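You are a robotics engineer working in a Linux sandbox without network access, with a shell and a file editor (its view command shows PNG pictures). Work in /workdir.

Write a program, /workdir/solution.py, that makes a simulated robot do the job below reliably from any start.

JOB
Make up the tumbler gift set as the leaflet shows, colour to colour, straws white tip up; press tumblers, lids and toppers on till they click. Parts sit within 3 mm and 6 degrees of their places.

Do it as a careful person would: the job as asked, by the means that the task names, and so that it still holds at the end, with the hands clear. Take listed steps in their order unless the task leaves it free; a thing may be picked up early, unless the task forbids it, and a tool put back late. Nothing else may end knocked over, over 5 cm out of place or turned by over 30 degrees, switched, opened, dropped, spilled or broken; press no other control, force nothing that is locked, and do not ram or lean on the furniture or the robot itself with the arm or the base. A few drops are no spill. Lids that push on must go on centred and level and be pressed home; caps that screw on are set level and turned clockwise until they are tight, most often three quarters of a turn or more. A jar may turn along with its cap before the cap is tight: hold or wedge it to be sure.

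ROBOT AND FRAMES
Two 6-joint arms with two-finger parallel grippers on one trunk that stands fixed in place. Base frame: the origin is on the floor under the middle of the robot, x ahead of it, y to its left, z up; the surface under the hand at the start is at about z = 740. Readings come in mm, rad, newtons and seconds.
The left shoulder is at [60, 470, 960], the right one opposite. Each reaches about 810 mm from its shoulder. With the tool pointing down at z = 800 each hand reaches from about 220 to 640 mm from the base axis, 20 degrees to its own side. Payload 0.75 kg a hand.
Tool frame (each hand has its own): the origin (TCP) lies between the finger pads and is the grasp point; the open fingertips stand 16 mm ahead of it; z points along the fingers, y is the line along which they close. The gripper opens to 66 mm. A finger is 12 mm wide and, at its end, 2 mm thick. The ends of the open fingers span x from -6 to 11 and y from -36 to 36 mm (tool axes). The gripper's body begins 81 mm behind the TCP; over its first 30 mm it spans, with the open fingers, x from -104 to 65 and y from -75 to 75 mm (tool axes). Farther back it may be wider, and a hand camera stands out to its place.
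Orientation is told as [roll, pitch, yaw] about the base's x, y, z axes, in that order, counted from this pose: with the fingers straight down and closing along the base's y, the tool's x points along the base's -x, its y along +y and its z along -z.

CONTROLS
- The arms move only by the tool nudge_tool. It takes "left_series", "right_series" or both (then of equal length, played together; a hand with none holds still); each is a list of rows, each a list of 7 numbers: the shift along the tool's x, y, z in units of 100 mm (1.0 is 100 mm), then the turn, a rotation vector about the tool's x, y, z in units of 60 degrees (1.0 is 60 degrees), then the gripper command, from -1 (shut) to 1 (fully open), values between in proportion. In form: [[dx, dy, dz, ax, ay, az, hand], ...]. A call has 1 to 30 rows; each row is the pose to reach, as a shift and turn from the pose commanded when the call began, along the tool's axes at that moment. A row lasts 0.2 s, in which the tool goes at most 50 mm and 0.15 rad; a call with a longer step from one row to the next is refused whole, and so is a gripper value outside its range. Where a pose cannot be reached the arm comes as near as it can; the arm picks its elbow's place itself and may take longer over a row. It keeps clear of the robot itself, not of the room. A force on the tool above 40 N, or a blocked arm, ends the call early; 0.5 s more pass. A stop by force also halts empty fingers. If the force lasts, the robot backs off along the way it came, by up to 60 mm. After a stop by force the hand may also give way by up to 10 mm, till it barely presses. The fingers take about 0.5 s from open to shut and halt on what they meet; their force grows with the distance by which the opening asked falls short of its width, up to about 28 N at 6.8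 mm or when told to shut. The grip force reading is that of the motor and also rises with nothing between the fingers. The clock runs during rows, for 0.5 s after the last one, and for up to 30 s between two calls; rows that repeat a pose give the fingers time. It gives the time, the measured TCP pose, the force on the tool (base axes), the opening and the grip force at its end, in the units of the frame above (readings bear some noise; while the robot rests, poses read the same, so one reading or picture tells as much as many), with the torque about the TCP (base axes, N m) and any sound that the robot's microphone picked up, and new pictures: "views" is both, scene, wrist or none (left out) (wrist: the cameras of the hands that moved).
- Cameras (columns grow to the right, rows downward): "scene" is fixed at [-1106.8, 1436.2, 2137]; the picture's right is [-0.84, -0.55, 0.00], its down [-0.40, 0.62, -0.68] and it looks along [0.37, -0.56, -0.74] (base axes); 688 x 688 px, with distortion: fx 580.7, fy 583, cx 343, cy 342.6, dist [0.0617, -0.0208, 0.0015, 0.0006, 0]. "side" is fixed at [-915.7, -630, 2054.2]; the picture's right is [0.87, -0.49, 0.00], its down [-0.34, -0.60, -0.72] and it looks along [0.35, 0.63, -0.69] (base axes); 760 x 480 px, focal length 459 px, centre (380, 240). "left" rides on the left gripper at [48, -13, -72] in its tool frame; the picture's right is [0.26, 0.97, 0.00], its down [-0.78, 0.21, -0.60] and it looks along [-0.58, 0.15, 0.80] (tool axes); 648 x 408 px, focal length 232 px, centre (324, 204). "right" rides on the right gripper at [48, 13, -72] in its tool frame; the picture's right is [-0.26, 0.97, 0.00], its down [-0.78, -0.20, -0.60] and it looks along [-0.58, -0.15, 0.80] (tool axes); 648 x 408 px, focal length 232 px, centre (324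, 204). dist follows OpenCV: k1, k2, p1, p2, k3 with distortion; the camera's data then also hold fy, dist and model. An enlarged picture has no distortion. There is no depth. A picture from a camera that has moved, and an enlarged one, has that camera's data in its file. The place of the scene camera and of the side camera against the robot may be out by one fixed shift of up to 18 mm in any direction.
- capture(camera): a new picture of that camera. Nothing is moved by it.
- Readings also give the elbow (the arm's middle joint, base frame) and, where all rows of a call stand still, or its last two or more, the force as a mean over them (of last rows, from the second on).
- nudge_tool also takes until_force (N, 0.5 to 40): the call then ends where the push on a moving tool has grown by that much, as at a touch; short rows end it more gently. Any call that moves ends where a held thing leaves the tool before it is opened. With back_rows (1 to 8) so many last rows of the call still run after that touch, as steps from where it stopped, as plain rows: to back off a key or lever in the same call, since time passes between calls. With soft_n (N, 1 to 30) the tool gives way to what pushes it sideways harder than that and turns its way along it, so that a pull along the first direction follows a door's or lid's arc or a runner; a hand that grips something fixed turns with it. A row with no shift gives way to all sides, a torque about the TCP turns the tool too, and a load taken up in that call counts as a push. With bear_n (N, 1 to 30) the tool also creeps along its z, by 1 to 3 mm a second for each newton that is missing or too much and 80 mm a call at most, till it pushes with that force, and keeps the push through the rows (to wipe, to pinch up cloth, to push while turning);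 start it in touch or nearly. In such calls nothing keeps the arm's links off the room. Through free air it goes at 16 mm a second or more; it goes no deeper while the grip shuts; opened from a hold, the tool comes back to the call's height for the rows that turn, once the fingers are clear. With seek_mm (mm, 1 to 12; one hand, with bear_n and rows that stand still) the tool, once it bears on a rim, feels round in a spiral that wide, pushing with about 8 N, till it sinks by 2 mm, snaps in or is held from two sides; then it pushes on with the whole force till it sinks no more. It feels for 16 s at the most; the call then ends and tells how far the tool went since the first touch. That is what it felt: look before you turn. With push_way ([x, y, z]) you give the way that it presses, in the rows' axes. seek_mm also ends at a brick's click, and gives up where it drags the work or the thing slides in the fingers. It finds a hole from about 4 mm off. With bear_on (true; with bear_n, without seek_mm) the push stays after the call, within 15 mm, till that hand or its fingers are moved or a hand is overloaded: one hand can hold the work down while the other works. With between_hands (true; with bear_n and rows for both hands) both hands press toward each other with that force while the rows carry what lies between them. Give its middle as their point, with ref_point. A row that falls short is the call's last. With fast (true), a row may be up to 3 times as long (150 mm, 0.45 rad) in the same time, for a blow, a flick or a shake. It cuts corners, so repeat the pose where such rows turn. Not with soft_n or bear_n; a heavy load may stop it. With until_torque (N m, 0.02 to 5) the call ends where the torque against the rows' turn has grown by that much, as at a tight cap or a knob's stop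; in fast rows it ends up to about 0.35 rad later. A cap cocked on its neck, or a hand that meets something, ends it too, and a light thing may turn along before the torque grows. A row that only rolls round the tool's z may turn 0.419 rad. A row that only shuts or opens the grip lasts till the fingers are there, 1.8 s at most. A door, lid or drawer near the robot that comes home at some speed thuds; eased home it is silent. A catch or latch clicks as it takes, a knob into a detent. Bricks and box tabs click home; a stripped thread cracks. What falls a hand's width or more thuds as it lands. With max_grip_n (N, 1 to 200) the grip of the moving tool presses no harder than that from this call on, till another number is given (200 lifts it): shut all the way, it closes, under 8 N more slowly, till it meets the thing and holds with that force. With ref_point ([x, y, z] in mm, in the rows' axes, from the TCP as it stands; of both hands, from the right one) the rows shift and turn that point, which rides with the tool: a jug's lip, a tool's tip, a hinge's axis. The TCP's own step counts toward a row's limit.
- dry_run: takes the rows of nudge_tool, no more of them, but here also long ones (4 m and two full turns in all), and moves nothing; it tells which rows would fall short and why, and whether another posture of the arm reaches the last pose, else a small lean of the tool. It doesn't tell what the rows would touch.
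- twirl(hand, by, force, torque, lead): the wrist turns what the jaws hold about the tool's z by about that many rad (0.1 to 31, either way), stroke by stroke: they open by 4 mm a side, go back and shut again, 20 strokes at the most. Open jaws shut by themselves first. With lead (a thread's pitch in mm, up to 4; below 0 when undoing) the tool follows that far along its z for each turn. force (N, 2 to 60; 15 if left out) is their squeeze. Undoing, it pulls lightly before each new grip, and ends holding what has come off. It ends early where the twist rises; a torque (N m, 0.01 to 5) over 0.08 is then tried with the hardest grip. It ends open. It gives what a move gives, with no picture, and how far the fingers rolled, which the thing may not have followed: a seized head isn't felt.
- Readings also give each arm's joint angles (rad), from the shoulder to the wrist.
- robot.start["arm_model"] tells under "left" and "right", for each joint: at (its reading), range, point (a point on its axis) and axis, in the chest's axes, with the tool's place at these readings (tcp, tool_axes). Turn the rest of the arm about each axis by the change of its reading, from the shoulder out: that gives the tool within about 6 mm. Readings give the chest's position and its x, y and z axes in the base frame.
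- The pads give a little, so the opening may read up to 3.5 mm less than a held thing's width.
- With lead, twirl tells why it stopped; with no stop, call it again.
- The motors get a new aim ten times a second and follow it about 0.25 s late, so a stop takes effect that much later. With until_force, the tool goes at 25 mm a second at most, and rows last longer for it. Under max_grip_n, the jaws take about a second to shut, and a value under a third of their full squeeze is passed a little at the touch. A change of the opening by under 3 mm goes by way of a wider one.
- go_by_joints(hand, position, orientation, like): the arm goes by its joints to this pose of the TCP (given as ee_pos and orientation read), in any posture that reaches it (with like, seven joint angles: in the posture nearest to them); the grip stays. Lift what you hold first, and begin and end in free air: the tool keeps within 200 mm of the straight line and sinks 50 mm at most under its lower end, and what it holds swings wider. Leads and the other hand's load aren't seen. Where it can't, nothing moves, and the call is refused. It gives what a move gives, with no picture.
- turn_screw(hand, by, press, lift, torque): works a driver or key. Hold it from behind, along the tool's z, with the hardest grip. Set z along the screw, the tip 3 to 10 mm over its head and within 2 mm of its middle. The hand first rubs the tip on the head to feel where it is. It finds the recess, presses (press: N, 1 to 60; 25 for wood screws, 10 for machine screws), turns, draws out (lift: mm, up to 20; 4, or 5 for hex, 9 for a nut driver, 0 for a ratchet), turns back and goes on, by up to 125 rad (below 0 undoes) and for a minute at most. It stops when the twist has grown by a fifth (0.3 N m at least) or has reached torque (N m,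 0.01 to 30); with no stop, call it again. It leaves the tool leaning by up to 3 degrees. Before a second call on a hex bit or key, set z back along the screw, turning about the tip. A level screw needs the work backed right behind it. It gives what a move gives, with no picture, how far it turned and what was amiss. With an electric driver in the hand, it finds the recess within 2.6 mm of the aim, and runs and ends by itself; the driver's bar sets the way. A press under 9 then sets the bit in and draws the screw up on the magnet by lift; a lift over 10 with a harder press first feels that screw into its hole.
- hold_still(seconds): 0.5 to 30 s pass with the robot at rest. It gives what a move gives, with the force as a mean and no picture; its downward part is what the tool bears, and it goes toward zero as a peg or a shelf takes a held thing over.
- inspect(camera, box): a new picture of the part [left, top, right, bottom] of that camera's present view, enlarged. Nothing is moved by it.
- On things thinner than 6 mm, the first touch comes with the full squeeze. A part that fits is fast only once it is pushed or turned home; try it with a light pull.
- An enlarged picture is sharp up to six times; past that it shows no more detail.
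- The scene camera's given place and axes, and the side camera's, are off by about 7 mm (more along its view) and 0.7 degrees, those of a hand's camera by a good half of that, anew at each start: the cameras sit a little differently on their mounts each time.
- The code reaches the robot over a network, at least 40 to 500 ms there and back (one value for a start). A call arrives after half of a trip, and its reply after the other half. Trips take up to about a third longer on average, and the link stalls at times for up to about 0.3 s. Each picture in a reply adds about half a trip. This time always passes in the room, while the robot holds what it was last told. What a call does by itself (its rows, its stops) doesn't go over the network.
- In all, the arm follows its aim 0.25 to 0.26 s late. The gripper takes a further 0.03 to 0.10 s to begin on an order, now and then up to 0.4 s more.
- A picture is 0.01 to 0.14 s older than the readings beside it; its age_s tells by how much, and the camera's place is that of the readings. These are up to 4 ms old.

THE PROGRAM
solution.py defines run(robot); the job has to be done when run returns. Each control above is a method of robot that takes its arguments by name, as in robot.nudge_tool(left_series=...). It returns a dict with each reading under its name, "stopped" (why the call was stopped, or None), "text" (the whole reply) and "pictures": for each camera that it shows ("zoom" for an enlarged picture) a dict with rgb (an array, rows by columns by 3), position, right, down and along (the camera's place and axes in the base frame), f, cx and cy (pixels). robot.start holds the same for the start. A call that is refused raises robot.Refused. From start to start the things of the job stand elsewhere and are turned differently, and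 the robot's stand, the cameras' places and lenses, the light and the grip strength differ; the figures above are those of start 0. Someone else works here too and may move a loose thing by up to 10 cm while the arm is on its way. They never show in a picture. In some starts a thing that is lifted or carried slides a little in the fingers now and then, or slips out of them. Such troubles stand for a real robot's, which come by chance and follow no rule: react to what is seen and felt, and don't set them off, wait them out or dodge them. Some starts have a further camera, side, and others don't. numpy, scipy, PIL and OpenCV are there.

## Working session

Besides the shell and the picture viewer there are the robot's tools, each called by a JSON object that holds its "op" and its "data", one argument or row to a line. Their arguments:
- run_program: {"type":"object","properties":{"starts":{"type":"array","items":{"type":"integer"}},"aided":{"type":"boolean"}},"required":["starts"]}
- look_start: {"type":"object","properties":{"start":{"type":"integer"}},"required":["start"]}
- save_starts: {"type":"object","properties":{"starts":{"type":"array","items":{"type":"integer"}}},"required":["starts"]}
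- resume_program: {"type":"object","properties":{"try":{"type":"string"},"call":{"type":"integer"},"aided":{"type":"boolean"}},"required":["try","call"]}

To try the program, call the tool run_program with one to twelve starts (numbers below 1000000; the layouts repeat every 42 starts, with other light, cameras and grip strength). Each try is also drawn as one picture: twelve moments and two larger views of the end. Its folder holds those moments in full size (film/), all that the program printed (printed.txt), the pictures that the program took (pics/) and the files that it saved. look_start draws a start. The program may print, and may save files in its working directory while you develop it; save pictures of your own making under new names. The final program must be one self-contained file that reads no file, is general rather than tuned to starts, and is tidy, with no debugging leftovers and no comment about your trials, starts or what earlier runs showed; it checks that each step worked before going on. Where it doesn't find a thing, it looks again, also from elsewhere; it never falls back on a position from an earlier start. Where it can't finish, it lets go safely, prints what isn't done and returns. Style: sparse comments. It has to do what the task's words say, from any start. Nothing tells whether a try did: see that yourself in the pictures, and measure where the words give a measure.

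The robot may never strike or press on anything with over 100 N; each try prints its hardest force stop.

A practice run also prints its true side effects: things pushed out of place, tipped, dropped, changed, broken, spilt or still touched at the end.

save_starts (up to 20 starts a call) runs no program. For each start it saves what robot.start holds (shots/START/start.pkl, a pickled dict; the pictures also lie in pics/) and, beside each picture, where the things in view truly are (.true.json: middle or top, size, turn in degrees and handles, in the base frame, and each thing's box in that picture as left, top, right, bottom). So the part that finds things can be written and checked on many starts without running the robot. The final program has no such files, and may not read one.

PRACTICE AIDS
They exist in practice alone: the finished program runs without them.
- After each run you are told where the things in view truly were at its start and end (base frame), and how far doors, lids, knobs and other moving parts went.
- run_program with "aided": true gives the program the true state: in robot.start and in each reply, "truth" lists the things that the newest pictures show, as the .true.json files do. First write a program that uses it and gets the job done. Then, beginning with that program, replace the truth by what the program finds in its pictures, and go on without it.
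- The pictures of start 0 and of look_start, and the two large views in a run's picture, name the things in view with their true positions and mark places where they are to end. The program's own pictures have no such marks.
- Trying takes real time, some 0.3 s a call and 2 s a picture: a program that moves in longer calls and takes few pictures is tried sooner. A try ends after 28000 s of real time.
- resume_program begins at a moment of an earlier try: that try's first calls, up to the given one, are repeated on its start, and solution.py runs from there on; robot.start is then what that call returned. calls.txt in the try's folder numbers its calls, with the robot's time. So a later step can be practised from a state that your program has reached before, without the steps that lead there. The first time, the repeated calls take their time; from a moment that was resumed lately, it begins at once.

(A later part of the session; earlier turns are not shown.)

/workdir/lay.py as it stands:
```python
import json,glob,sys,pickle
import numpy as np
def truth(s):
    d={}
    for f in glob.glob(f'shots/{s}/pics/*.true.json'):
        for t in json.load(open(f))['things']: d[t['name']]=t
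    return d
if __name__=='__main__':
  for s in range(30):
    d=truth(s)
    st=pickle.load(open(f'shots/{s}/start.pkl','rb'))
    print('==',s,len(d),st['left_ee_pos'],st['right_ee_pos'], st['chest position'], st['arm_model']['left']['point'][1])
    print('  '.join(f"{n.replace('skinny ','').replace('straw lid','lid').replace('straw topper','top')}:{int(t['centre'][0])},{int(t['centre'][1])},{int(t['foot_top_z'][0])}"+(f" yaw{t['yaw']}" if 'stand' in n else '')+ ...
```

```bash
cd /workdir; python3 lay.py; ls runs runs/007_start4; ls runs/007_start4/pics | head -20; ls runs/007_start4/pics | wc -l
```

```text
== 0 16 [354.7, 221.4, 1069.8] [329.6, -125.2, 1008.1] [-0.1, 0.2, 960.2] [60.0, 470.0, 0.0]
pink boot:484,401,744  purple boot:343,464,744  teal boot:355,275,740  pink lid:530,-8,744  purple lid:319,113,740  teal lid:381,-33,744  gift stand:475,200,740 yaw-90.0  pink straw:435,-126,744  purple straw:340,-126,744  teal straw:530,-126,744  pink top:601,-94,740  purple top:577,173,740  teal top:388,-309,740  pink tumbler:618,534,740  purple tumbler:477,520,744  teal tumbler:350,582,740
== 1 16 [436.8, 237.3, 979.7] [285.1, -42.1, 1042.3] [0.1, -0.3, 960.3] [60.0, 470.0, 0.0]
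pink boot:441,460,744  purple boot:620,534,740  teal boot:537,393,744  pink lid:459,-183,740  purple lid:318,152,740  teal lid:343,62,739 TILT6  gift stand:527,191,740 yaw85.0  pink straw:462,-125,744  purple straw:367,-124,744  teal straw:557,-125,744  pink top:388,-19,744  purple top:473,8,744  teal top:407,-89,744  pink tumbler:330,495,744  purple tumbler:419,594,740  teal tumbler:332,274,740
== 2 16 [345.1, 70.8, 958.2] [342.8, -312.1, 1053.8] [-0.0, -0.1, 960.2] [60.0, 470.0, 0.0]
pink boot:686,314,740  purple boot:289,89,740  teal boot:373,266,744  pink lid:298,-13,740  purple lid:340,-154,744  teal lid:333,-385,740  gift stand:450,51,740 yaw-89.0  pink straw:385,-276,744  purple straw:290,-276,744  teal straw:480,-276,744  pink top:447,-227,744  purple top:506,-211,744  teal top:452,-370,740  pink tumbler:357,361,744  purple tumbler:454,248,744  teal tumbler:309,457,740
== 3 16 [336.3, 108.0, 1018.9] [316.8, -156.8, 1066.9] [-0.0, -0.1, 960.2] [60.0, 470.0, 0.0]
pink boot:447,339,744  purple boot:349,72,740  teal boot:530,314,744  pink lid:522,-153,744  purple lid:346,174,740  teal lid:408,-102,744  gift stand:463,118,740 yaw85.0  pink straw:435,-226,744  purple straw:340,-226,744  teal straw:530,-226,744  pink top:314,-10,740  purple top:642,-167,740  teal top:465,-289,740  pink tumbler:340,498,740  purple tumbler:708,429,740  teal tumbler:358,385,744
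== 4 16 [349.8, 42.1, 957.8] [341.8, -240.4, 1072.3] [0.0, 0.1, 960.1] [60.0, 470.0, 0.0]
pink boot:455,411,740  purple boot:483,198,744  teal boot:565,292,744  pink lid:577,-22,740  purple lid:461,-475,740  teal lid:555,-197,744  gift stand:475,0,740 yaw-90.0  pink straw:447,-319,744  purple straw:353,-325,744  teal straw:542,-313,744  pink top:321,-96,740  purple top:389,-327,744  teal top:379,-176,744  pink tumbler:372,394,740  purple tumbler:353,56,740  teal tumbler:386,262,744
== 5 16 [324.5, 140.8, 1022.6] [263.9, -118.9, 1065.7] [-0.2, -0.2, 960.1] [60.0, 470.0, 0.0]
pink boot:648,538,740  purple boot:348,152,740  teal boot:584,225,740  pink lid:336,-226,740  purple lid:465,-73,744  teal lid:411,10,744 TILT1  gift stand:475,200,740 yaw-90.0  pink straw:435,-126,744  purple straw:340,-126,744  teal straw:530,-126,744  pink top:318,74,740  purple top:495,-240,740  teal top:386,-132,744  pink tumbler:357,419,744  purple tumbler:433,613,740  teal tumbler:312,320,740
== 6 16 [350.7, 35.5, 1003.9] [352.0, -327.1, 1032.6] [0.1, -0.1, 960.2] [60.0, 470.0, 0.0]
pink boot:474,208,744  purple boot:384,191,744  teal boot:410,42,740  pink lid:537,-279,744 TILT1  purple lid:422,-249,744  teal lid:463,-439,740  gift stand:531,-44,740 yaw-88.0  pink straw:415,-367,744  purple straw:320,-362,744  teal straw:510,-372,744  pink top:373,-27,740  purple top:340,-124,740  teal top:375,-321,744  pink tumbler:703,322,740  purple tumbler:464,353,740  teal tumbler:316,46,740
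== 7 16 [348.2, 58.3, 1005.2] [416.6, -292.6, 1053.9] [-0.1, -0.0, 960.1] [60.0, 470.0, 0.0]
pink boot:422,209,744  purple boot:354,82,740  teal boot:517,209,744  pink lid:432,-411,740  purple lid:337,-489,740  teal lid:302,-26,740  gift stand:502,-2,740 yaw-78.0  pink straw:433,-320,744  purple straw:338,-322,744  teal straw:528,-318,744  pink top:351,-118,740  purple top:368,-294,744  teal top:697,-329,740  pink tumbler:314,273,744  purple tumbler:450,316,744  teal tumbler:330,408,740
== 8 16 [372.6, 189.1, 1002.1] [313.1, -164.5, 1087.8] [-0.1, 0.1, 959.9] [60.0, 470.0, 0.0]
pink boot:357,154,740  purple boot:362,496,740  teal boot:413,345,744  pink lid:351,45,740  purple lid:428,-167,744  teal lid:475,-367,740  gift stand:483,95,740 yaw-92.0  pink straw:435,-226,744  purple straw:340,-226,744  teal straw:530,-226,744  pink top:630,-281,740  purple top:581,48,740  teal top:373,-40,740  pink tumbler:590,224,740  purple tumbler:516,415,744  teal tumbler:325,324,744
== 9 16 [399.2, 243.5, 1027.9] [336.5, -103.4, 997.3] [-0.1, -0.0, 959.8] [60.0, 470.0, 0.0]
pink boot:694,593,740  purple boot:335,464,744  teal boot:528,344,740  pink lid:312,279,740  purple lid:411,56,744 TILT1  teal lid:310,131,740  gift stand:425,250,740 yaw-90.0  pink straw:385,-76,744  purple straw:290,-76,744  teal straw:480,-76,744  pink top:340,-193,740  purple top:444,-91,744  teal top:424,-32,744  pink tumbler:427,483,744  purple tumbler:577,638,740  teal tumbler:391,646,740
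== 10 16 [358.9, 671.8, 949.1] [310.7, -168.6, 1073.1] [-0.1, 0.0, 960.1] [60.0, 470.0, 0.0]
pink boot:700,347,740  purple boot:342,343,744  teal boot:308,129,740  pink lid:660,-216,740  purple lid:391,-381,740  teal lid:463,-153,744  gift stand:512,97,740 yaw107.0  pink straw:435,-226,744  purple straw:340,-226,744  teal straw:530,-226,744  pink top:476,-358,740  purple top:293,-27,740  teal top:537,-177,744  pink tumbler:486,499,740  purple tumbler:518,343,744  teal tumbler:391,508,740
== 11 16 [351.0, 35.4, 1008.8] [393.7, -284.5, 1000.2] [-0.1, -0.0, 960.0] [60.0, 470.0, 0.0]
pink boot:585,119,740  purple boot:325,234,744  teal boot:467,202,744  pink lid:691,-281,740  purple lid:312,-89,740  teal lid:406,-505,740  gift stand:470,-10,740 yaw-88.0  pink straw:435,-326,744  purple straw:340,-326,744  teal straw:530,-326,744  pink top:582,-58,740  purple top:489,-297,744  teal top:620,-299,740  pink tumbler:456,310,744  purple tumbler:351,397,740  teal tumbler:681,392,740
== 12 16 [412.7, 316.7, 1033.5] [281.6, -62.8, 1064.3] [0.1, -0.2, 959.9] [60.0, 470.0, 0.0]
pink boot:441,414,744  purple boot:305,237,740  teal boot:678,426,740  pink lid:306,-291,740  purple lid:431,-278,740  teal lid:327,-74,744  gift stand:514,144,740 yaw-110.0  pink straw:435,-176,744  purple straw:340,-176,744  teal straw:530,-176,744  pink top:346,132,740  purple top:301,57,740  teal top:390,-139,744  pink tumbler:530,456,744  purple tumbler:506,551,740  teal tumbler:399,552,740
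== 13 16 [348.5, 55.3, 958.5] [360.8, -209.1, 1025.9] [-0.0, 0.1, 959.9] [60.0, 470.0, 0.0]
pink boot:352,324,744  purple boot:638,418,740  teal boot:512,312,744  pink lid:495,-144,744  purple lid:549,-279,739 TILT6  teal lid:328,-36,740  gift stand:523,99,740 yaw-112.0  pink straw:435,-226,744  purple straw:340,-226,744  teal straw:530,-226,744  pink top:715,-266,740  purple top:469,-300,740  teal top:345,-297,740  pink tumbler:322,508,740  purple tumbler:422,509,740  teal tumbler:360,161,740
== 14 16 [372.1, 189.7, 1007.5] [326.0, -135.4, 1001.4] [0.0, 0.0, 959.9] [60.0, 470.0, 0.0]
pink boot:430,448,744  purple boot:318,274,740  teal boot:582,264,740  pink lid:591,66,740  purple lid:310,93,740  teal lid:632,-67,740  gift stand:475,200,740 yaw-90.0  pink straw:435,-126,744  purple straw:340,-126,744  teal straw:530,-126,744  pink top:574,-196,740  purple top:433,-197,740  teal top:382,165,740  pink tumbler:477,588,740  purple tumbler:358,595,740  teal tumbler:542,441,744
== 15 16 [348.0, 54.4, 957.6] [408.4, -309.0, 1016.4] [-0.0, -0.1, 960.0] [60.0, 470.0, 0.0]
pink boot:447,353,744  purple boot:340,314,744  teal boot:349,100,740  pink lid:327,-314,740  purple lid:700,-248,740  teal lid:310,1,740  gift stand:484,116,740 yaw-90.0  pink straw:435,-226,744  purple straw:340,-226,744  teal straw:530,-226,744  pink top:480,-317,740  purple top:590,28,740  teal top:412,-329,740  pink tumbler:336,496,740  purple tumbler:312,221,740  teal tumbler:347,395,744
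== 16 16 [351.1, 227.6, 1077.3] [278.7, -74.5, 1051.7] [0.0, 0.0, 960.0] [60.0, 470.0, 0.0]
pink boot:307,579,740  purple boot:351,360,744  teal boot:411,102,740  pink lid:564,102,740  purple lid:464,-300,740  teal lid:340,-8,744  gift stand:425,219,740 yaw-175.0  pink straw:435,-126,744  purple straw:340,-126,744  teal straw:530,-126,744  pink top:532,22,744  purple top:388,-293,740  teal top:293,93,740  pink tumbler:558,416,744  purple tumbler:471,398,744  teal tumbler:362,456,744
== 17 16 [328.6, 131.0, 1022.1] [367.6, -197.7, 1009.6] [0.1, 0.1, 959.8] [60.0, 470.0, 0.0]
pink boot:422,355,744  purple boot:334,391,744  teal boot:522,355,744  pink lid:368,-311,740  purple lid:419,-159,744  teal lid:516,-96,744  gift stand:529,104,740 yaw-88.0  pink straw:439,-219,744  purple straw:344,-223,744  teal straw:533,-214,744  pink top:307,80,740  purple top:369,-397,740  teal top:380,-10,740  pink tumbler:584,488,740  purple tumbler:407,517,740  teal tumbler:327,210,740
== 18 16 [312.6, 167.5, 1069.8] [337.5, -101.6, 1000.9] [0.0, -0.0, 960.0] [60.0, 470.0, 0.0]
pink boot:660,440,740  purple boot:333,368,744  teal boot:424,403,744  pink lid:471,-82,744  purple lid:377,-107,744  teal lid:342,-285,740  gift stand:385,157,740 yaw82.0  pink straw:390,-172,744  purple straw:295,-176,744  teal straw:485,-169,744  pink top:529,-250,740  purple top:517,137,740  teal top:491,92,740  pink tumbler:526,231,740  purple tumbler:605,529,740  teal tumbler:336,556,740
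== 19 16 [281.6, 68.3, 1087.8] [261.6, -122.7, 1078.5] [-0.0, 0.2, 960.0] [60.0, 470.0, 0.0]
pink boot:378,52,740  purple boot:323,344,744  teal boot:446,359,744  pink lid:287,109,740  purple lid:376,-310,740  teal lid:504,-95,744  gift stand:497,110,740 yaw-87.0  pink straw:432,-212,744  purple straw:338,-210,744  teal straw:527,-215,744  pink top:631,-214,740  purple top:449,-296,740  teal top:321,-114,744  pink tumbler:515,494,740  purple tumbler:375,234,740  teal tumbler:321,502,740
== 20 16 [285.5, 46.1, 1047.1] [392.1, -302.4, 998.4] [0.1, 0.1, 959.9] [60.0, 470.0, 0.0]
pink boot:493,233,744  purple boot:317,246,744  teal boot:697,350,740  pink lid:537,-174,744 TILT1  purple lid:446,-162,744  teal lid:300,-198,744 TILT1  gift stand:475,58,740 yaw168.0  pink straw:440,-294,744  purple straw:347,-313,744  teal straw:533,-274,744  pink top:473,-278,744  purple top:383,-242,744  teal top:463,-226,744  pink tumbler:432,339,744  purple tumbler:612,438,740  teal tumbler:332,325,744
== 21 16 [285.8, 46.7, 1052.8] [363.5, -289.8, 1024.7] [-0.2, -0.0, 960.1] [60.0, 470.0, 0.0]
pink boot:331,-35,740  purple boot:363,98,740  teal boot:436,410,740  pink lid:575,-96,740  purple lid:435,-208,744  teal lid:692,-380,740  gift stand:475,0,740 yaw-90.0  pink straw:435,-326,744  purple straw:340,-326,744  teal straw:530,-326,744  pink top:525,-211,744  purple top:354,-452,740  teal top:377,-258,744  pink tumbler:577,125,740  purple tumbler:328,226,744  teal tumbler:321,409,740
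== 22 16 [442.8, 278.9, 989.5] [339.4, -91.4, 979.6] [-0.1, -0.1, 959.9] [60.0, 470.0, 0.0]
pink boot:349,235,740  purple boot:383,416,744  teal boot:580,206,740  pink lid:286,147,740  purple lid:516,-64,744  teal lid:379,-224,740  gift stand:475,200,740 yaw-90.0  pink straw:435,-126,744  purple straw:340,-126,744  teal straw:530,-126,744  pink top:494,-222,740  purple top:336,71,740  teal top:393,-82,744  pink tumbler:542,612,740  purple tumbler:518,402,744  teal tumbler:583,296,740
== 23 16 [334.6, 113.8, 1043.4] [374.9, -182.7, 993.2] [-0.3, 0.1, 960.1] [60.0, 470.0, 0.0]
pink boot:500,555,740  purple boot:402,355,744  teal boot:543,362,744  pink lid:635,252,740  purple lid:516,-61,744  teal lid:403,161,740  gift stand:527,134,740 yaw-91.0  pink straw:501,-176,744  purple straw:406,-174,744  teal straw:596,-179,744  pink top:350,-263,740  purple top:498,-316,740  teal top:437,-82,744  pink tumbler:694,496,740  purple tumbler:410,261,740  teal tumbler:481,457,744
== 24 16 [327.5, 133.0, 1022.9] [383.1, -226.8, 980.5] [0.1, -0.0, 960.0] [60.0, 470.0, 0.0]
pink boot:351,211,740  purple boot:294,106,740  teal boot:452,393,744  pink lid:465,-145,744  purple lid:313,-16,740  teal lid:377,-118,744  gift stand:481,107,740 yaw-91.0  pink straw:435,-226,744  purple straw:340,-226,744  teal straw:530,-226,744  pink top:676,-264,740  purple top:381,-265,740 TILT5  teal top:586,-57,739 TILT6  pink tumbler:588,198,740  purple tumbler:608,432,740  teal tumbler:441,505,740
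== 25 16 [278.1, 78.9, 1047.2] [394.5, -206.6, 1009.5] [-0.1, 0.1, 960.0] [60.0, 470.0, 0.0]
pink boot:493,148,740  purple boot:762,379,740  teal boot:364,160,740  pink lid:589,-201,744  purple lid:498,-222,744  teal lid:525,-408,740  gift stand:508,14,740 yaw0.0  pink straw:485,-276,744  purple straw:390,-276,744  teal straw:580,-276,744  pink top:334,-6,740  purple top:610,-280,744  teal top:445,-74,740  pink tumbler:545,341,744  purple tumbler:502,446,740  teal tumbler:447,360,744
== 26 16 [337.5, 104.8, 1008.3] [408.2, -272.7, 1037.3] [-0.0, -0.0, 959.8] [60.0, 470.0, 0.0]
pink boot:444,399,740  purple boot:421,200,744  teal boot:549,389,740  pink lid:497,-378,738 TILT7  purple lid:479,-486,740  teal lid:317,-14,740  gift stand:484,16,740 yaw-92.0  pink straw:435,-326,744  purple straw:340,-326,744  teal straw:530,-326,744  pink top:377,-110,740  purple top:576,-8,740  teal top:641,-352,740  pink tumbler:306,90,740  purple tumbler:709,306,740  teal tumbler:521,236,744
== 27 16 [389.3, 148.5, 959.2] [309.1, -172.1, 1063.5] [0.2, 0.1, 960.2] [60.0, 470.0, 0.0]
pink boot:326,201,744  purple boot:320,57,740  teal boot:512,207,744  pink lid:339,-204,744  purple lid:338,-432,740  teal lid:461,-405,740  gift stand:475,0,740 yaw-90.0  pink straw:435,-326,744  purple straw:340,-326,744  teal straw:530,-326,744  pink top:580,-108,740  purple top:575,-17,740  teal top:325,-108,740  pink tumbler:579,44,740  purple tumbler:475,398,740  teal tumbler:362,375,740
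== 28 16 [276.1, 88.0, 1058.0] [347.8, -232.5, 1084.8] [-0.1, 0.1, 959.8] [60.0, 470.0, 0.0]
pink boot:344,394,744  purple boot:442,382,744  teal boot:530,314,744  pink lid:520,-148,744  purple lid:597,-269,739 TILT7  teal lid:476,-364,740  gift stand:436,100,740 yaw111.0  pink straw:442,-221,744  purple straw:347,-222,744  teal straw:537,-220,744  pink top:478,-277,740  purple top:400,-409,740  teal top:271,-27,740  pink tumbler:291,501,740  purple tumbler:544,407,744  teal tumbler:563,492,740
== 29 16 [351.8, 26.1, 1005.9] [359.5, -356.9, 1053.0] [-0.0, -0.1, 960.0] [60.0, 470.0, 0.0]
pink boot:378,186,744  purple boot:333,90,740  teal boot:534,194,744  pink lid:521,-192,744 TILT1  purple lid:418,-201,744  teal lid:288,-71,740  gift stand:566,-5,740 yaw90.0  pink straw:435,-326,744  purple straw:340,-326,744  teal straw:530,-326,744  pink top:656,-323,740  purple top:346,-459,740  teal top:309,-224,744  pink tumbler:428,408,740  purple tumbler:338,282,744  teal tumbler:510,391,740
runs:
003_start0
004_start3
004_start8
005_start3
006_start3
007_start4

runs/007_start4:
calls.txt
film
film.png
log.pkl
notes.txt
pics
printed.txt
solution.py
000_left.json
000_left.png
000_right.json
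000_right.png
000_scene.json
000_scene.png
000_side.json
000_side.png
006_left.json
006_left.png
009_left.json
009_left.png
011_left.json
011_left.png
014_left.json
014_left.png
016_left.json
016_left.png
019_left.json
019_left.png
196
```

View /workdir/start0/pics/000_scene.png

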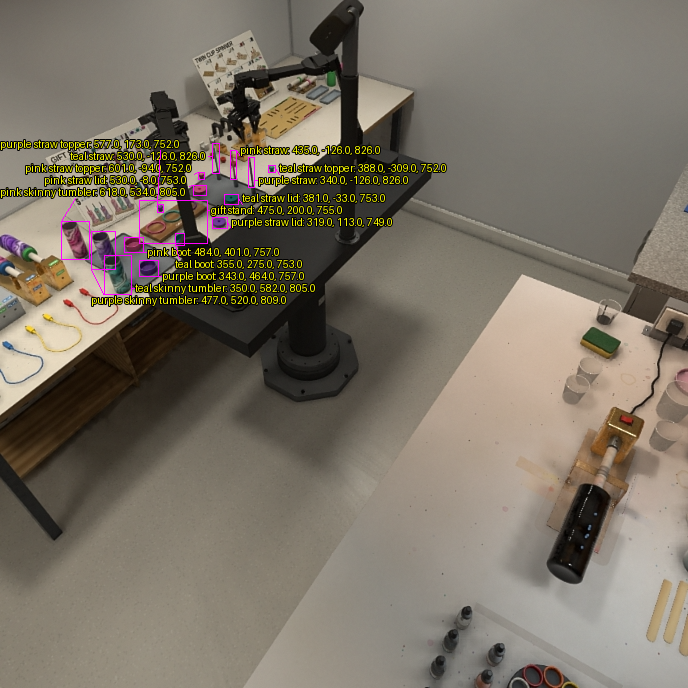

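```bash
cd /workdir; cat runs/007_start4/notes.txt | cut -c1-260
```

```text
[2]   travel right h0 spare 38 ends [60. 60.]
[3]   travel left h0 spare 38 ends [60. 60.]
[5]    TEXT None ['taken']
[5]   look f232 stand 182 0.98 1
[5]   travel left h0 spare 38 ends [60. 60.]
[7]    TEXT None ['taken']
[7]   look f232 stand 180 0.95 2
[7]   travel left h0 spare 36 ends [60. 58.]
[9]    TEXT None ['taken']
[9]   look f232 stand 17 1.00 1
[9]   travel left h0 spare 29 ends [59.3 50.9]
[11]    TEXT None ['taken']
[11]   look f232 stand 0 0.00 0 !!
[11]   travel left h0 spare 29 ends [51.2 60. ]
[13]    TEXT None ['taken']
[13]   look f232 stand 41 0.95 1
[13]   travel left h0 spare 38 ends [60. 60.]
[15]    TEXT None ['taken']
[15]   look f232 stand 123 0.96 1
[15]   travel left h0 spare 38 ends [60. 60.]
[16]   travel right h0 spare 38 ends [60. 60.]
[18]    TEXT None ['taken']
[18]   look f232 stand 182 0.99 1
[18]   travel right h0 spare 38 ends [60. 60.]
[20]    TEXT None ['taken']
[20]   look f232 stand 180 1.00 3
[20]   travel right h0 spare 35 ends [60.  57.4]
[22]    TEXT None ['taken']
[22]   look f232 stand 0 0.00 0 !!
[22]   travel right h0 spare 29 ends [59.2 50.9]
[24]    TEXT None ['taken']
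[24]   look f232 stand 0 0.00 0 !!
[24]   travel right h0 spare 28 ends [50.1 60. ]
[26]    TEXT None ['taken']
[26]   look f232 stand 42 0.90 0
[26]   travel right h0 spare 38 ends [60. 60.]
[28]    TEXT None ['taken']
[28]   look f232 stand 132 0.92 1
[28] teal boot: left cost 4.6 tilt 30 yaw 20
[28]   travel right h0 spare 38 ends [60. 60.]
[29]   travel left h0 spare 6 ends [60.  28.2]
[31]    TEXT None ['2.11 times; it has an f, cx and cy of its own']
[31]   look f489 teal boot 110 1.00 2
[32]   servo [ 0.2  0.5 -1. ]
[34]    TEXT None ['1.79 times; it has an f, cx and cy of its own']
[34]   look f415 teal boot 97 0.99 0
[34]   servo [-0.4 -0.  -0.4]
[35]   gap 58.9 ('F', [0.7, -0.7, 0.2], 33.2)
[37]    TEXT None ['taken']
[37]   look f232 teal boot 69 1.00 0
[37]   travel left h855 spare 4 ends [27.2 26. ]
[39]    TEXT None ['1.78 times; it has an f, cx and cy of its own']
[39]   look f413 teal boot 72 0.97 0 | stand 98 0.90 3
[41]    TEXT None ['1.84 times; it has an f, cx and cy of its own']
[41]   look f426 teal boot 69 0.99 0 | stand 87 0.91 0
[42]   servo [ 0.5 -0.1 -0.8]
[43]    TEXT None ['taken']
[43]   above est off [ 0.5 -0.1 10.2] lean [ 0.1 -0.1]  ('F', [4.6, -4.5, -2.6], 32.5) 58.9 TRUE [481.0, 0.0, 785.0] z[772.0, 799.0] tilt 1 base [475.0, 0.0, 755.0] z[740.0, 770.0] t0
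[45]    TEXT None ['taken']
[45]   down est off [-0.3  0.2  0.8] lean [ 0.1 -0. ]  ('F', [-7.8, 8.0, -0.4], 31.9) 58.6 TRUE [481.0, 1.0, 776.0] z[762.0, 789.0] tilt 0 base [475.0, 0.0, 755.0] z[740.0, 770.0] t0
[48]    TEXT None ['taken']
[48]   look f232 teal boot 46 1.00 0 | stand 131 0.93 0
[49]    TEXT None ['taken']
[49]   left est off [-0.1 -0.  -0.4] lean [-0.1  0. ]  ('F', [7.2, -6.6, -1.4], 0.0) 65.9 TRUE [481.0, 1.0, 775.0] z[762.0, 788.0] tilt 0 base [475.0, 0.0, 755.0] z[740.0, 770.0] t0
[49] purple boot: left cost 5.5 tilt 30 yaw 60
[49]   travel left h867 spare 5 ends [25.3 26.9]
[52]    TEXT None ['2.07 times; it has an f, cx and cy of its own']
[52]   look f480 purple boot 110 1.00 2
[53]   servo [0.2 0.8 1.3]
[55]    TEXT None ['1.77 times; it has an f, cx and cy of its own']
[55]   look f409 purple boot 97 0.94 1
[55]   servo [-0.3  0.6 -0.8]
[56]   gap 57.3 ('F', [1.1, -1.5, 0.0], 32.9)
[58]    TEXT None ['taken']
[58]   look f232 purple boot 67 0.88 0
[58]   travel left h878 spare 3 ends [20.5 26. ]
[60]    TEXT None ['1.85 times; it has an f, cx and cy of its own']
[60]   look f429 purple boot 79 1.00 0 | stand 108 0.86 1
[62]    TEXT None ['1.83 times; it has an f, cx and cy of its own']
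[62]   look f423 purple boot 71 0.99 0 | stand 110 0.90 11
[63]   servo [0.7 1.3 1.2]
[64]   servo [ 1.4  0.5 -1.4]
[65]   servo [-0.6 -0.3  1.9]
[66]   servo [-1.7 -0.8  0.2]
[68]    TEXT None ['taken']
[68]   above est off [ 1.8  0.3 11.1] lean [-0.3  0.1]  ('F', [1.9, -2.1, -1.1], 33.1) 57.3 TRUE [482.0, -85.0, 786.0] z[772.0, 799.0] tilt 1 base [475.0, 0.0, 755.0] z[740.0, 770.0] t0
[70]    TEXT None ['taken']
[70]   down est off [ 1.5 -1.   1.6] lean [-0.5  0.3]  ('F', [1.2, -1.8, -0.4], 32.4) 57.3 TRUE [480.0, -85.0, 775.0] z[762.0, 789.0] tilt 1 base [475.0, 0.0, 755.0] z[740.0, 770.0] t0
[73]    TEXT None ['taken']
[73]   look f232 purple boot 50 0.92 2 | stand 64 0.97 26
[74]    TEXT None ['taken']
[74]   left est off [-0.2  0.1 -0.5] lean [0.1 0.2]  ('F', [-0.5, 0.8, -1.9], 0.0) 66.0 TRUE [480.0, -85.0, 775.0] z[762.0, 788.0] tilt 0 base [475.0, 0.0, 755.0] z[740.0, 770.0] t0
[74] teal tumbler: left cost 0.6 tilt 20 yaw -60
[74]   travel left h0 spare 6 ends [21.6 28.5]
[76]    TEXT None ['2.29 times; it has an f, cx and cy of its own']
[76]   look f531 teal tumbler 245 0.58 1
[77]   servo [-0.5 -0.8  0.3]
[79]    TEXT None ['1.83 times; it has an f, cx and cy of its own']
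[79]   look f424 teal tumbler 203 0.57 2
[79]   servo [ 0.5 -0.2  1.5]
[80]   gap 52.9 ('F', [0.5, -1.3, -0.2], 32.9)
[82]    TEXT None ['taken']
[82]   look f232 teal tumbler 181 0.79 1
[82]   travel left h0 spare 1 ends [25.9 25.8]
[84]    TEXT None ['1.46 times; it has an f, cx and cy of its own']
[84]   look f339 teal tumbler 165 0.84 1 | teal boot 0 0.00 0 !!
[86]    TEXT None ['1.48 times; it has an f, cx and cy of its own']
[86]   look f342 teal tumbler 161 0.79 0 | teal boot 2 0.00 0 !!
[87]   servo [ 0.5  0.3 -0.6]
[88]    TEXT None ['taken']
[88]   above est off [ 0.8  0.4 25.4] lean [-0.2 -0. ]  ('F', [3.2, -3.5, -1.4], 32.2) 52.9 TRUE [482.0, 1.0, 856.0] z[790.0, 921.0] tilt 0 base [481.0, 1.0, 775.0] z[762.0, 788.0] t0
[89]    TEXT None ['heard: snap']
[90]    TEXT None ['taken']
[90]   down est off [ 1.2 -1.6  1.1] lean [-0.2  0.3]  ('F', [13.1, -13.8, 1.9], 33.0) 52.9 TRUE [482.0, 0.0, 831.0] z[766.0, 896.0] tilt 0 base [482.0, 0.0, 775.0] z[762.0, 788.0] t0
[91]   pushed [-0.   2.7  5.1 -2.8 11.2 -1.5] ('F', [8.5, -9.5, 16.9], 33.0)
[93]    TEXT None ['taken']
[93]   pressed est off [-0.6  2.2 -2.2] lean [ 0.1 -0.3]  ('F', [1.9, -1.3, -2.5], 32.7) 52.9 TRUE [482.0, 0.0, 832.0] z[767.0, 898.0] tilt 1 base [482.0, 0.0, 776.0] z[762.0, 790.0] t1
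[96]    TEXT None ['taken']
[96]   look f232 teal tumbler 195 0.61 2 | teal boot 1 0.00 0 !!
[97]    TEXT None ['taken']
[97]   left est off [ 0.3 -0.9  0.7] lean [-0.2  0.5]  ('F', [11.7, -12.5, 2.2], 0.1) 64.9 TRUE [482.0, 0.0, 831.0] z[766.0, 896.0] tilt 0 base [482.0, 0.0, 775.0] z[762.0, 788.0] t0
[97] purple tumbler: right cost 0.2 tilt 10 yaw 60
[97]   travel left h0 spare 5 ends [20.8 60. ]
[98]   travel right h0 spare 7 ends [60.  29.1]
[100]    TEXT None ['2.49 times; it has an f, cx and cy of its own']
[100]   look f576 purple tumbler 254 0.68 3
[101]   servo [-0.1 -0.8 -3.1]
[103]    TEXT None ['1.85 times; it has an f, cx and cy of its own']
[103]   look f428 purple tumbler 231 0.65 3
[103]   servo [0.6 1.1 2.7]
[104]   servo [ 1.  -1.5  0.4]
[106]   gap 52.2 ('F', [4.8, 11.2, -0.2], 33.3)
[108]    TEXT None ['taken']
[108]   look f232 purple tumbler 185 0.74 0
[108]   travel right h1067 spare 4 ends [20.7 25.8]
[110]    TEXT None ['1.58 times; it has an f, cx and cy of its own']
[110]   look f366 purple tumbler 164 0.67 7 | purple boot 0 0.00 0 !!
[112]    TEXT None ['1.64 times; it has an f, cx and cy of its own']
[112]   look f381 purple tumbler 160 0.62 0 | purple boot 0 0.00 0 !!
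[113]   servo [-0.  -0.6  1.1]
[114]    TEXT None ['taken']
[114]   above est off [ 0.3 -0.7 27.1] lean [-0.2  0.1]  ('F', [-3.4, -4.2, -2.4], 32.7) 52.2 TRUE [483.0, -86.0, 854.0] z[789.0, 920.0] tilt 1 base [480.0, -85.0, 775.0] z[762.0, 788.0] t0
[116]    TEXT None ['taken']
[116]   down est off [12.8 10.1 24.4] lean [-2.6 -2.3]  ('F', [1.0, 1.5, 11.7], 32.7) 52.2 TRUE [490.0, -80.0, 852.0] z[787.0, 918.0] tilt 1 base [483.0, -84.0, 780.0] z[760.0, 800.0] t12
[117]    TEXT None ['heard: snap']
[117]   pushed [ 2.9 29.1 12.3 -1.6 28.9 -1.2] ('F', [2.8, 0.1, 13.8], 33.8)
[119]    TEXT None ['taken']
[119]   pressed est off [5.3 5.  7.4] lean [-1.1 -1. ]  ('F', [3.1, 3.0, -5.9], 33.2) 52.0 TRUE [485.0, -83.0, 836.0] z[770.0, 903.0] tilt 3 base [482.0, -84.0, 780.0] z[766.0, 795.0] t3
[122]    TEXT None ['taken']
[122]   look f232 purple tumbler 171 0.32 1 !! | purple boot 0 0.00 0 !!
[123]    TEXT None ['taken']
[123]   left est off [ 0.1  0.1 -0. ] lean [0. 0.]  ('F', [0.9, 2.2, -0.9], 0.1) 65.1 TRUE [481.0, -86.0, 831.0] z[766.0, 896.0] tilt 0 base [481.0, -86.0, 775.0] z[762.0, 788.0] t0
[123] teal lid: right cost 3.0 tilt 30 yaw 10
[123]   travel right h936 spare 2 ends [38.3 22.1]
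[125]    TEXT None ['2.02 times; it has an f, cx and cy of its own']
[125]   look f468 teal lid 88 0.99 1
[126]   servo [-0.9  2.1  0.2]
[128]    TEXT None ['1.75 times; it has an f, cx and cy of its own']
[128]   look f406 teal lid 80 0.91 1
[128]   servo [-0.1  0.5 -0.5]
[129]   gap 51.8 ('F', [3.1, 1.6, -0.8], 32.9)
[131]    TEXT None ['taken']
[131]   look f232 teal lid 55 0.95 0
[131]   travel right h949 spare 1 ends [21.9 25.5]
[133]    TEXT None ['1.84 times; it has an f, cx and cy of its own']
[133]   look f425 teal lid 62 0.95 0 | teal tumbler 153 0.41 4 !!
[135]    TEXT None ['1.78 times; it has an f, cx and cy of its own']
[135]   look f413 teal lid 61 0.93 0 | teal tumbler 141 0.35 4 !!
[136]   servo [-0.5 -1.6 -0.5]
[137]   servo [0.6 0.9 0.2]
[138]   servo [-0.5 -0.6 -3.2]
[139]   servo [ 0.  -1.4 -2.1]
[141]    TEXT None ['taken']
[141]   above est off [-0.   1.7 11.9] lean [ 0.1 -0.4]  ('F', [3.6, 5.7, 0.0], 32.4) 51.8 TRUE [482.0, 2.0, 909.0] z[900.0, 919.0] tilt 1 base [482.0, 0.0, 831.0] z[766.0, 896.0] t0
[143]    TEXT None ['taken']
[143]   down est off [0.5 0.2 1.2] lean [-0.2 -0.3]  ('F', [-2.9, -3.7, -0.5], 32.6) 51.8 TRUE [483.0, 0.0, 899.0] z[889.0, 908.0] tilt 1 base [482.0, 0.0, 831.0] z[766.0, 896.0] t0
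[144]   pushed [  2.7  -1.2  -1.7 -14.1  25.7   4.6] ('F', [3.7, 4.6, 18.3], 33.7)
[146]    TEXT None ['taken']
[146]   pressed est off [-0.7 -0.9  1.5] lean [-0.   0.1]  ('F', [-1.4, -1.7, 0.2], 33.6) 51.8 TRUE [482.0, 0.0, 899.0] z[889.0, 909.0] tilt 2 base [482.0, -1.0, 831.0] z[766.0, 896.0] t0
[149]    TEXT None ['taken']
[149]   look f232 teal lid 58 0.90 1 | teal tumbler 45 0.58 1
[150]    TEXT None ['taken']
[150]   left est off [-0.  -0.2  0.2] lean [-0.2  0.1]  ('F', [3.3, 3.8, 0.3], 0.0) 66.1 TRUE [482.0, -1.0, 899.0] z[890.0, 908.0] tilt 0 base [482.0, -1.0, 831.0] z[766.0, 896.0] t0
[150] purple lid: right cost 0.6 tilt 10 yaw 50
[150]   travel right h957 spare 4 ends [24.1 29.2]
[152]    TEXT None ['2.23 times; it has an f, cx and cy of its own']
[152]   look f516 purple lid 88 0.89 2
[153]   servo [-1.2 -0.9  0. ]
[155]    TEXT None ['1.78 times; it has an f, cx and cy of its own']
[155]   look f412 purple lid 88 0.88 1
[155]   servo [ 1.2 -1.1  0.7]
[156]   servo [ 0.3 -0.1 -0.2]
[157]   gap 52.9 ('F', [2.2, -1.3, -0.1], 33.4)
[159]    TEXT None ['taken']
[159]   look f232 purple lid 59 0.98 0
[159]   travel right h970 spare 4 ends [23.2 25.7]
[161]    TEXT None ['1.92 times; it has an f, cx and cy of its own']
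[161]   look f444 purple lid 68 0.94 0 | purple tumbler 132 0.67 9
[163]    TEXT None ['1.84 times; it has an f, cx and cy of its own']
[163]   look f426 purple lid 66 0.94 0 | purple tumbler 111 0.57 7
[164]   servo [-0.1  0.2 -1.1]
[165]    TEXT None ['taken']
[165]   above est off [-0.1  0.2  9.4] lean [0.  0.1]  ('F', [3.0, 3.3, -1.6], 32.9) 52.9 TRUE [479.0, -86.0, 907.0] z[897.0, 916.0] tilt 1 base [481.0, -86.0, 831.0] z[766.0, 896.0] t0
[166]    TEXT None ['heard: snap']
[167]    TEXT None ['taken']
[167]   down est off [ 1.6 -0.1  0.4] lean [-0.2 -0.2]  ('F', [4.0, 3.0, 0.4], 32.5) 52.9 TRUE [480.0, -86.0, 897.0] z[888.0, 907.0] tilt 0 base [480.0, -86.0, 831.0] z[766.0, 896.0] t0
[168]   pushed [ 0.5 -1.8  3.7  1.4 10.  -1.8] ('F', [4.7, 4.7, 19.9], 32.9)
[170]    TEXT None ['taken']
[170]   pressed est off [-0.3 -1.5  0.6] lean [0.1 0. ]  ('F', [-7.2, -5.6, -3.5], 32.5) 52.9 TRUE [479.0, -88.0, 898.0] z[888.0, 907.0] tilt 1 base [479.0, -87.0, 832.0] z[766.0, 897.0] t1
[173]    TEXT None ['taken']
[173]   look f232 purple lid 54 0.98 1 | purple tumbler 21 0.95 1
[174]    TEXT None ['taken']
[174]   left est off [ 0.5  0.1 -0.1] lean [-0.1  0.1]  ('F', [1.3, 0.9, 0.2], 0.0) 66.1 TRUE [480.0, -86.0, 897.0] z[888.0, 906.0] tilt 0 base [480.0, -86.0, 831.0] z[766.0, 896.0] t0
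[174] teal straw: right cost 3.6 tilt -50 yaw 100
[174]   travel right h971 spare 3 ends [26.4 29.1]
[176]    TEXT None ['2.77 times; it has an f, cx and cy of its own']
[176]   look f642 teal straw 112 0.71 1
[177]   servo [-0.6 -0.9 -0.1]
[179]    TEXT None ['2.01 times; it has an f, cx and cy of its own']
[179]   look f465 teal straw 114 0.86 2
[179]   servo [ 0.9 -0.3  1.5]
[180]   gap 6.5 ('F', [-4.0, -2.1, 0.0], 32.9)
[182]    TEXT None ['taken']
[182]   look f232 teal straw 1 0.00 0 !!
[182]   travel right h1100 spare 4 ends [18.4 25.8]
[184]    TEXT None ['4.16 times; it has an f, cx and cy of its own']
[184]   look f965 teal straw 5 0.00 0 !! | teal lid 7 1.00 0 !!
[186]    TEXT None ['4.10 times; it has an f, cx and cy of its own']
[186]   look f950 teal straw 4 0.00 0 !! | teal lid 8 1.00 0
[187]   servo [ 0.1 -0.1 -0.3]
[188]    TEXT None ['taken']
[188]   above est off [ -0.1  -0.1 138.7] lean [ 0.1 -0. ]  ('F', [-0.8, -1.6, -1.5], 33.1) 6.5 TRUE [482.0, -1.0, 992.0] z[910.0, 1075.0] tilt 0 base [482.0, -1.0, 899.0] z[890.0, 908.0] t0
[190]    TEXT None ['taken']
[190]   down est off [2.5 2.6 7. ] lean [-0.6 -0.4]  ('F', [1.8, 2.8, 2.6], 33.2) 6.5 TRUE [484.0, -1.0, 861.0] z[778.0, 943.0] tilt 0 base [483.0, -1.0, 898.0] z[889.0, 908.0] t0
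[193]    TEXT None ['taken']
[193]   look f232 teal straw 28 0.57 1 | teal lid 18 1.00 1
[194]    TEXT None ['taken']
[194]   left est off [ 0.  -0.1  0.4] lean [0.3 0.1]  ('F', [-2.2, -4.2, -2.7], 0.1) 19.6 TRUE [483.0, -1.0, 861.0] z[778.0, 943.0] tilt 0 base [482.0, -1.0, 899.0] z[890.0, 908.0] t0
[194] purple straw: right cost 2.3 tilt 20 yaw 30
[194]   travel right h0 spare 7 ends [29.3 28.7]
[196]    TEXT None ['2.33 times; it has an f, cx and cy of its own']
[196]   look f540 purple straw 99 0.80 0
[197]   servo [-0.8  0.4 -0.4]
[199]    TEXT None ['1.89 times; it has an f, cx and cy of its own']
[199]   look f438 purple straw 96 0.84 1
[199]   servo [-0.7 -1.1  0.1]
[200]   gap 6.9 ('F', [-0.3, 0.0, -0.7], 33.0)
[202]    TEXT None ['taken']
[202]   look f232 purple straw 56 0.89 0
[202]   travel right h1008 spare 4 ends [18.6 25.9]
[204]    TEXT None ['3.16 times; it has an f, cx and cy of its own']
[204]   look f732 purple straw 35 0.97 0 | purple lid 47 1.00 1
[206]    TEXT None ['3.10 times; it has an f, cx and cy of its own']
[206]   look f718 purple straw 28 1.00 0 | purple lid 59 1.00 1
[207]   servo [ 1.4  1.2 -1.1]
[208]   servo [0.4 0.4 1.1]
[209]    TEXT None ['taken']
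[209]   above est off [  1.1   0.5 140.1] lean [-0.3 -0. ]  ('F', [8.8, 9.2, 4.7], 33.4) 6.9 TRUE [480.0, -87.0, 995.0] z[913.0, 1078.0] tilt 1 base [480.0, -86.0, 897.0] z[888.0, 906.0] t0
[211]    TEXT None ['taken']
[211]   down est off [3.  3.  5.3] lean [-0.5 -0.6]  ('F', [0.0, 0.1, 1.1], 32.9) 6.9 TRUE [481.0, -87.0, 861.0] z[778.0, 943.0] tilt 0 base [480.0, -86.0, 897.0] z[888.0, 906.0] t0
[214]    TEXT None ['taken']
[214]   look f232 purple straw 30 0.67 0 | purple lid 45 0.91 0
[215]    TEXT None ['taken']
[215]   left est off [ 0.  -0.4  0.3] lean [ 0.  -0.1]  ('F', [3.9, 4.3, 1.5], 0.0) 19.6 TRUE [481.0, -87.0, 861.0] z[778.0, 943.0] tilt 0 base [480.0, -86.0, 897.0] z[888.0, 906.0] t0
[215] teal topper: right cost 2.5 tilt 30 yaw 100
[215]   travel right h916 spare -0 ends [29.1 28.3]
[217]    TEXT None ['2.06 times; it has an f, cx and cy of its own']
[217]   look f478 teal topper 100 0.47 7
[218]   servo [ 0.3 -0.5  0.1]
[220]    TEXT None ['1.75 times; it has an f, cx and cy of its own']
[220]   look f405 teal topper 97 0.61 6
[220]   servo [1.4 2.9 0.3]
[221]   servo [0.3 0.  0.7]
[222]   gap 20.4 ('F', [3.7, 3.1, -0.1], 33.1)
[224]    TEXT None ['taken']
[224]   look f232 teal topper 37 1.00 5
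[224]   travel right h1006 spare 4 ends [29.9 26. ]
[226]    TEXT None ['1.84 times; it has an f, cx and cy of its own']
[226]   look f426 teal topper 67 0.87 0 | teal straw 46 0.72 1
[228]    TEXT None ['1.79 times; it has an f, cx and cy of its own']
[228]   look f414 teal topper 66 0.79 0 | teal straw 48 0.65 1
[229]   servo [2.4 1.4 7.9]
[230]   servo [1.  1.4 7.5]
[231]   servo [1.5 1.6 6.8]
[232]   servo [1.  1.7 6.9]
[234]    TEXT None ['taken']
[234]   above est off [ 1.   1.7 19.4] lean [-0.5 -0.8]  ('F', [4.3, 3.7, 7.0], 33.0) 20.2 TRUE [486.0, 2.0, 954.0] z[939.0, 968.0] tilt 10 base [481.0, -2.0, 860.0] z[778.0, 943.0] t2
[235]    TEXT stopped in row 5 (right hand): the held thing left the tool; the commanded pose is now the measured one ['heard: thud', 'stopped in row 5 (right hand): the held thing left the tool; the commanded pose is now the measured one']
[235] Traceback (most recent call last):
  File "solution.py", line 1241, in run
    if kind=='boot' or job.base_of(job.parts[kind,colour]).seated: job.install(job.parts[kind,colour])
                                                                   ~~~~~~~~~~~^^^^^^^^^^^^^^^^^^^^^^^^
  File "solution.py", line 1167, in install
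    self.insert(grasp, thing)
    ~~~~~~~~~~~^^^^^^^^^^^^^^
  File "solution.py", line 1142, in insert
    self.line(arm, [goal(-min(6, handling.entry))[0], point], axes, step=5 if handling.entry < 50 else 12, free=False)
    ~~~~~~~~~^^^^^^^^^^^^^^^^^^^^^^^^^^^^^^^^^^^^^^^^^^^^^^^^^^^^^^^^^^^^^^^^^^^^^^^^^^^^^^^^^^^^^^^^^^^^^^^^^^^^^^^^^
  File "solution.py", line 942, in line
    self.driver.follow(arm, np.vstack(path), free)
    ~~~~~~~~~~~~~~~~~~^^^^^^^^^^^^^^^^^^^^^^^^^^^^
  File "solution.py", line 748, in follow
    self.play(arm, np.vstack([commands, commands[-1], arm.aim_for(path[-1], 0)]))
    ~~~~~~~~~^^^^^^^^^^^^^^^^^^^^^^^^^^^^^^^^^^^^^^^^^^^^^^^^^^^^^^^^^^^^^^^^^^^^
  File "solution.py", line 740, in play
    raise Mishap(f'the {arm.name} arm was stopped: {reply["stopped"] or "out of reach"}')
<run_path>.Mishap: the right arm was stopped: stopped in row 5 (right hand): the held thing left the tool; the commanded pose is now the measured one
```

```bash
cd /workdir; ls runs/007_start4/pics | tr '\n' ' '; cat runs/007_start4/pics/077_zoom.json 2>/dev/null | head -50; cat dev/s2.py; cat dev/v1.py
```

```text
000_left.json 000_left.png 000_right.json 000_right.png 000_scene.json 000_scene.png 000_side.json 000_side.png 006_left.json 006_left.png 009_left.json 009_left.png 011_left.json 011_left.png 014_left.json 014_left.png 016_left.json 016_left.png 019_left.json 019_left.png 023_right.json 023_right.png 025_right.json 025_right.png 028_right.json 028_right.png 030_right.json 030_right.png 033_right.json 033_right.png 035_right.json 035_right.png 039_zoom.json 039_zoom.png 043_zoom.json 043_zoom.png 047_left.json 047_left.png 050_zoom.json 050_zoom.png 052_zoom.json 052_zoom.png 054_left.json 054_left.png 057_left.json 057_left.png 061_left.json 061_left.png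 062_left.json 062_left.png 066_zoom.json 066_zoom.png 070_zoom.json 070_zoom.png 074_left.json 074_left.png 077_zoom.json 077_zoom.png 079_zoom.json 079_zoom.png 086_left.json 086_left.png 089_left.json 089_left.png 092_left.json 092_left.png 093_left.json 093_left.png 096_zoom.json 096_zoom.png 099_zoom.json 099_zoom.png 103_left.json 103_left.png 105_zoom.json 105_zoom.png 108_zoom.json 108_zoom.png 110_left.json 110_left.png 112_left.json 112_left.png 116_left.json 116_left.png 119_left.json 119_left.png 120_left.json 120_left.png 124_zoom.json 124_zoom.png 128_zoom.json 128_zoom.png 133_right.json 133_right.png 136_zoom.json 136_zoom.png 138_zoom.json 138_zoom.png 140_right.json 140_right.png 142_right.json 142_right.png 146_right.json 146_right.png 149_right.json 149_right.png 150_right.json 150_right.png 153_zoom.json 153_zoom.png 156_zoom.json 156_zoom.png 159_right.json 159_right.png 162_zoom.json 162_zoom.png 164_zoom.json 164_zoom.png 170_right.json 170_right.png 173_right.json 173_right.png 176_right.json 176_right.png 179_right.json 179_right.png 180_right.json 180_right.png 183_zoom.json 183_zoom.png 186_zoom.json 186_zoom.png 190_right.json 190_right.png 193_zoom.json 193_zoom.png 195_zoom.json 195_zoom.png 197_right.json 197_right.png 199_right.json 199_right.png 202_right.json 202_right.png 206_right.json 206_right.png 207_right.json 207_right.png 209_zoom.json 209_zoom.png 212_zoom.json 212_zoom.png 216_right.json 216_right.png 218_zoom.json 218_zoom.png 220_zoom.json 220_zoom.png 222_right.json 222_right.png 225_right.json 225_right.png 228_right.json 228_right.png 229_right.json 229_right.png 231_zoom.json 231_zoom.png 234_zoom.json 234_zoom.png 238_right.json 238_right.png 240_zoom.json 240_zoom.png 242_zoom.json 242_zoom.png 245_right.json 245_right.png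 248_right.json 248_right.png 251_right.json 251_right.png 252_right.json 252_right.png 254_zoom.json 254_zoom.png 257_zoom.json 257_zoom.png 262_right.json 262_right.png 264_zoom.json 264_zoom.png 266_zoom.json 266_zoom.png 272_right.json 272_right.png {"position": [414.7, -37.9, 864.1], "right": [0.6058, 0.7853, -0.1277], "down": [0.3673, -0.1337, 0.9205], "along": [0.7057, -0.6046, -0.3694], "f": 428.9, "cx": 275.9, "cy": 341.0, "age_s": 0.041}exec(open('/workdir/dev/lib.py').read())
np.set_printoptions(precision=1)
L=pickle.load(open('/workdir/runs/005_start3/log.pkl','rb'))
for n,k,o in L[3:]:
    if 'qc' not in o: continue
    R=Rotation.from_euler('xyz',o['left_orientation']).as_matrix()@DOWN; q=inverse(-1,np.array(o['left_ee_pos']),R); qr=np.array(o['left_joint angles'])[[0,1,3,4,5,6]]
    c=forward(-1,o['qc']['left'])
    print(o.get('tag'),'q-qc',1000*(q-o['qc']['left']),'fine-coarse',1000*(q-qr),'cart',np.array(o['left_ee_pos'])-c.p,1000*rotvec(c.R.T@R))
from lib import *
class A:
    def __init__(s,n,side): s.name=n; s.side=side
    def read(s,o):
        s.q=inverse(s.side,np.array(o[s.name+'_ee_pos']),Rotation.from_euler('xyz',o[s.name+'_orientation']).as_matrix()@DOWN); s.gap=o[s.name+'_finger_gap']
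run=sys.argv[1]; L=pickle.load(open(f'/workdir/runs/{run}/log.pkl','rb')); T=truth(int(run.split('start')[1]))
arms=[A('left',-1),A('right',1)]
for a in arms: a.read(L[0][2]); a.balance=white_balance(L[0][2]['pictures'][a.name]['rgb'])
w=World(arms); st=w.add('stand',COLOURS)
for k in('boot','tumbler','lid','straw','topper'):
    for c in COLOURS: w.add(k,c)
rng=np.random.default_rng(0)
for t in w.things:
    p,R=tpose(t,T); w.put(t,p+np.r_[rng.normal(0,2,2),0],R,[4,4,2.5,1,1,3] if t is not st else [1,1,.1,.05,.05,1])
for a in arms: print(w.find_mount(w.view(a,L[0][2]['pictures'][a.name])),w.x[w.part(a,MOUNT)])
ims=[]; n=0
for nm,k,o in L[1:]:
    if 'left_ee_pos' in o:
        for a in arms: a.read(o)
    for a in arms:
        pic=o.get('pictures',{}).get(a.name) or (k.get('camera')==a.name and o['pictures'].get('zoom'))
        if not pic: continue
        t0=time.time(); w.drift(a,a.q); v=w.view(a,pic); out=[]
        for t in sorted(w.things,key=lambda t:(t is not st)*norm(w.pose(t)[0]-v.p)):
            if norm(w.pose(t)[0]-v.p)>480: continue
            f=w.fit(v,t)
            if f.seen>=8: out.append(f"{str(t)[:2]}{t.kind[:3]} {f.seen} {f.share:.2f} {f.surprise:.0f}"+('' if matches(f) else '!!'))
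        print(n,a.name[0],'%.2f'%(time.time()-t0),' | '.join(out)); n+=1
        if str(n-1) in sys.argv[2:]: ims.append(draw(w,v))
for t in w.things: print(t,w.pose(t)[0]-tpose(t,T)[0],w.pose(t)[1][:2,2]/DEG,np.sqrt(np.diag(w.P)[t.slot][:3]))
for a in arms: print(w.x[w.part(a,OFFSET)]/DEG,w.x[w.part(a,FLEX)]/DEG,w.x[w.part(a,MOUNT)]*[1,1,1,57,57,57])
if ims: sheet(ims)
```

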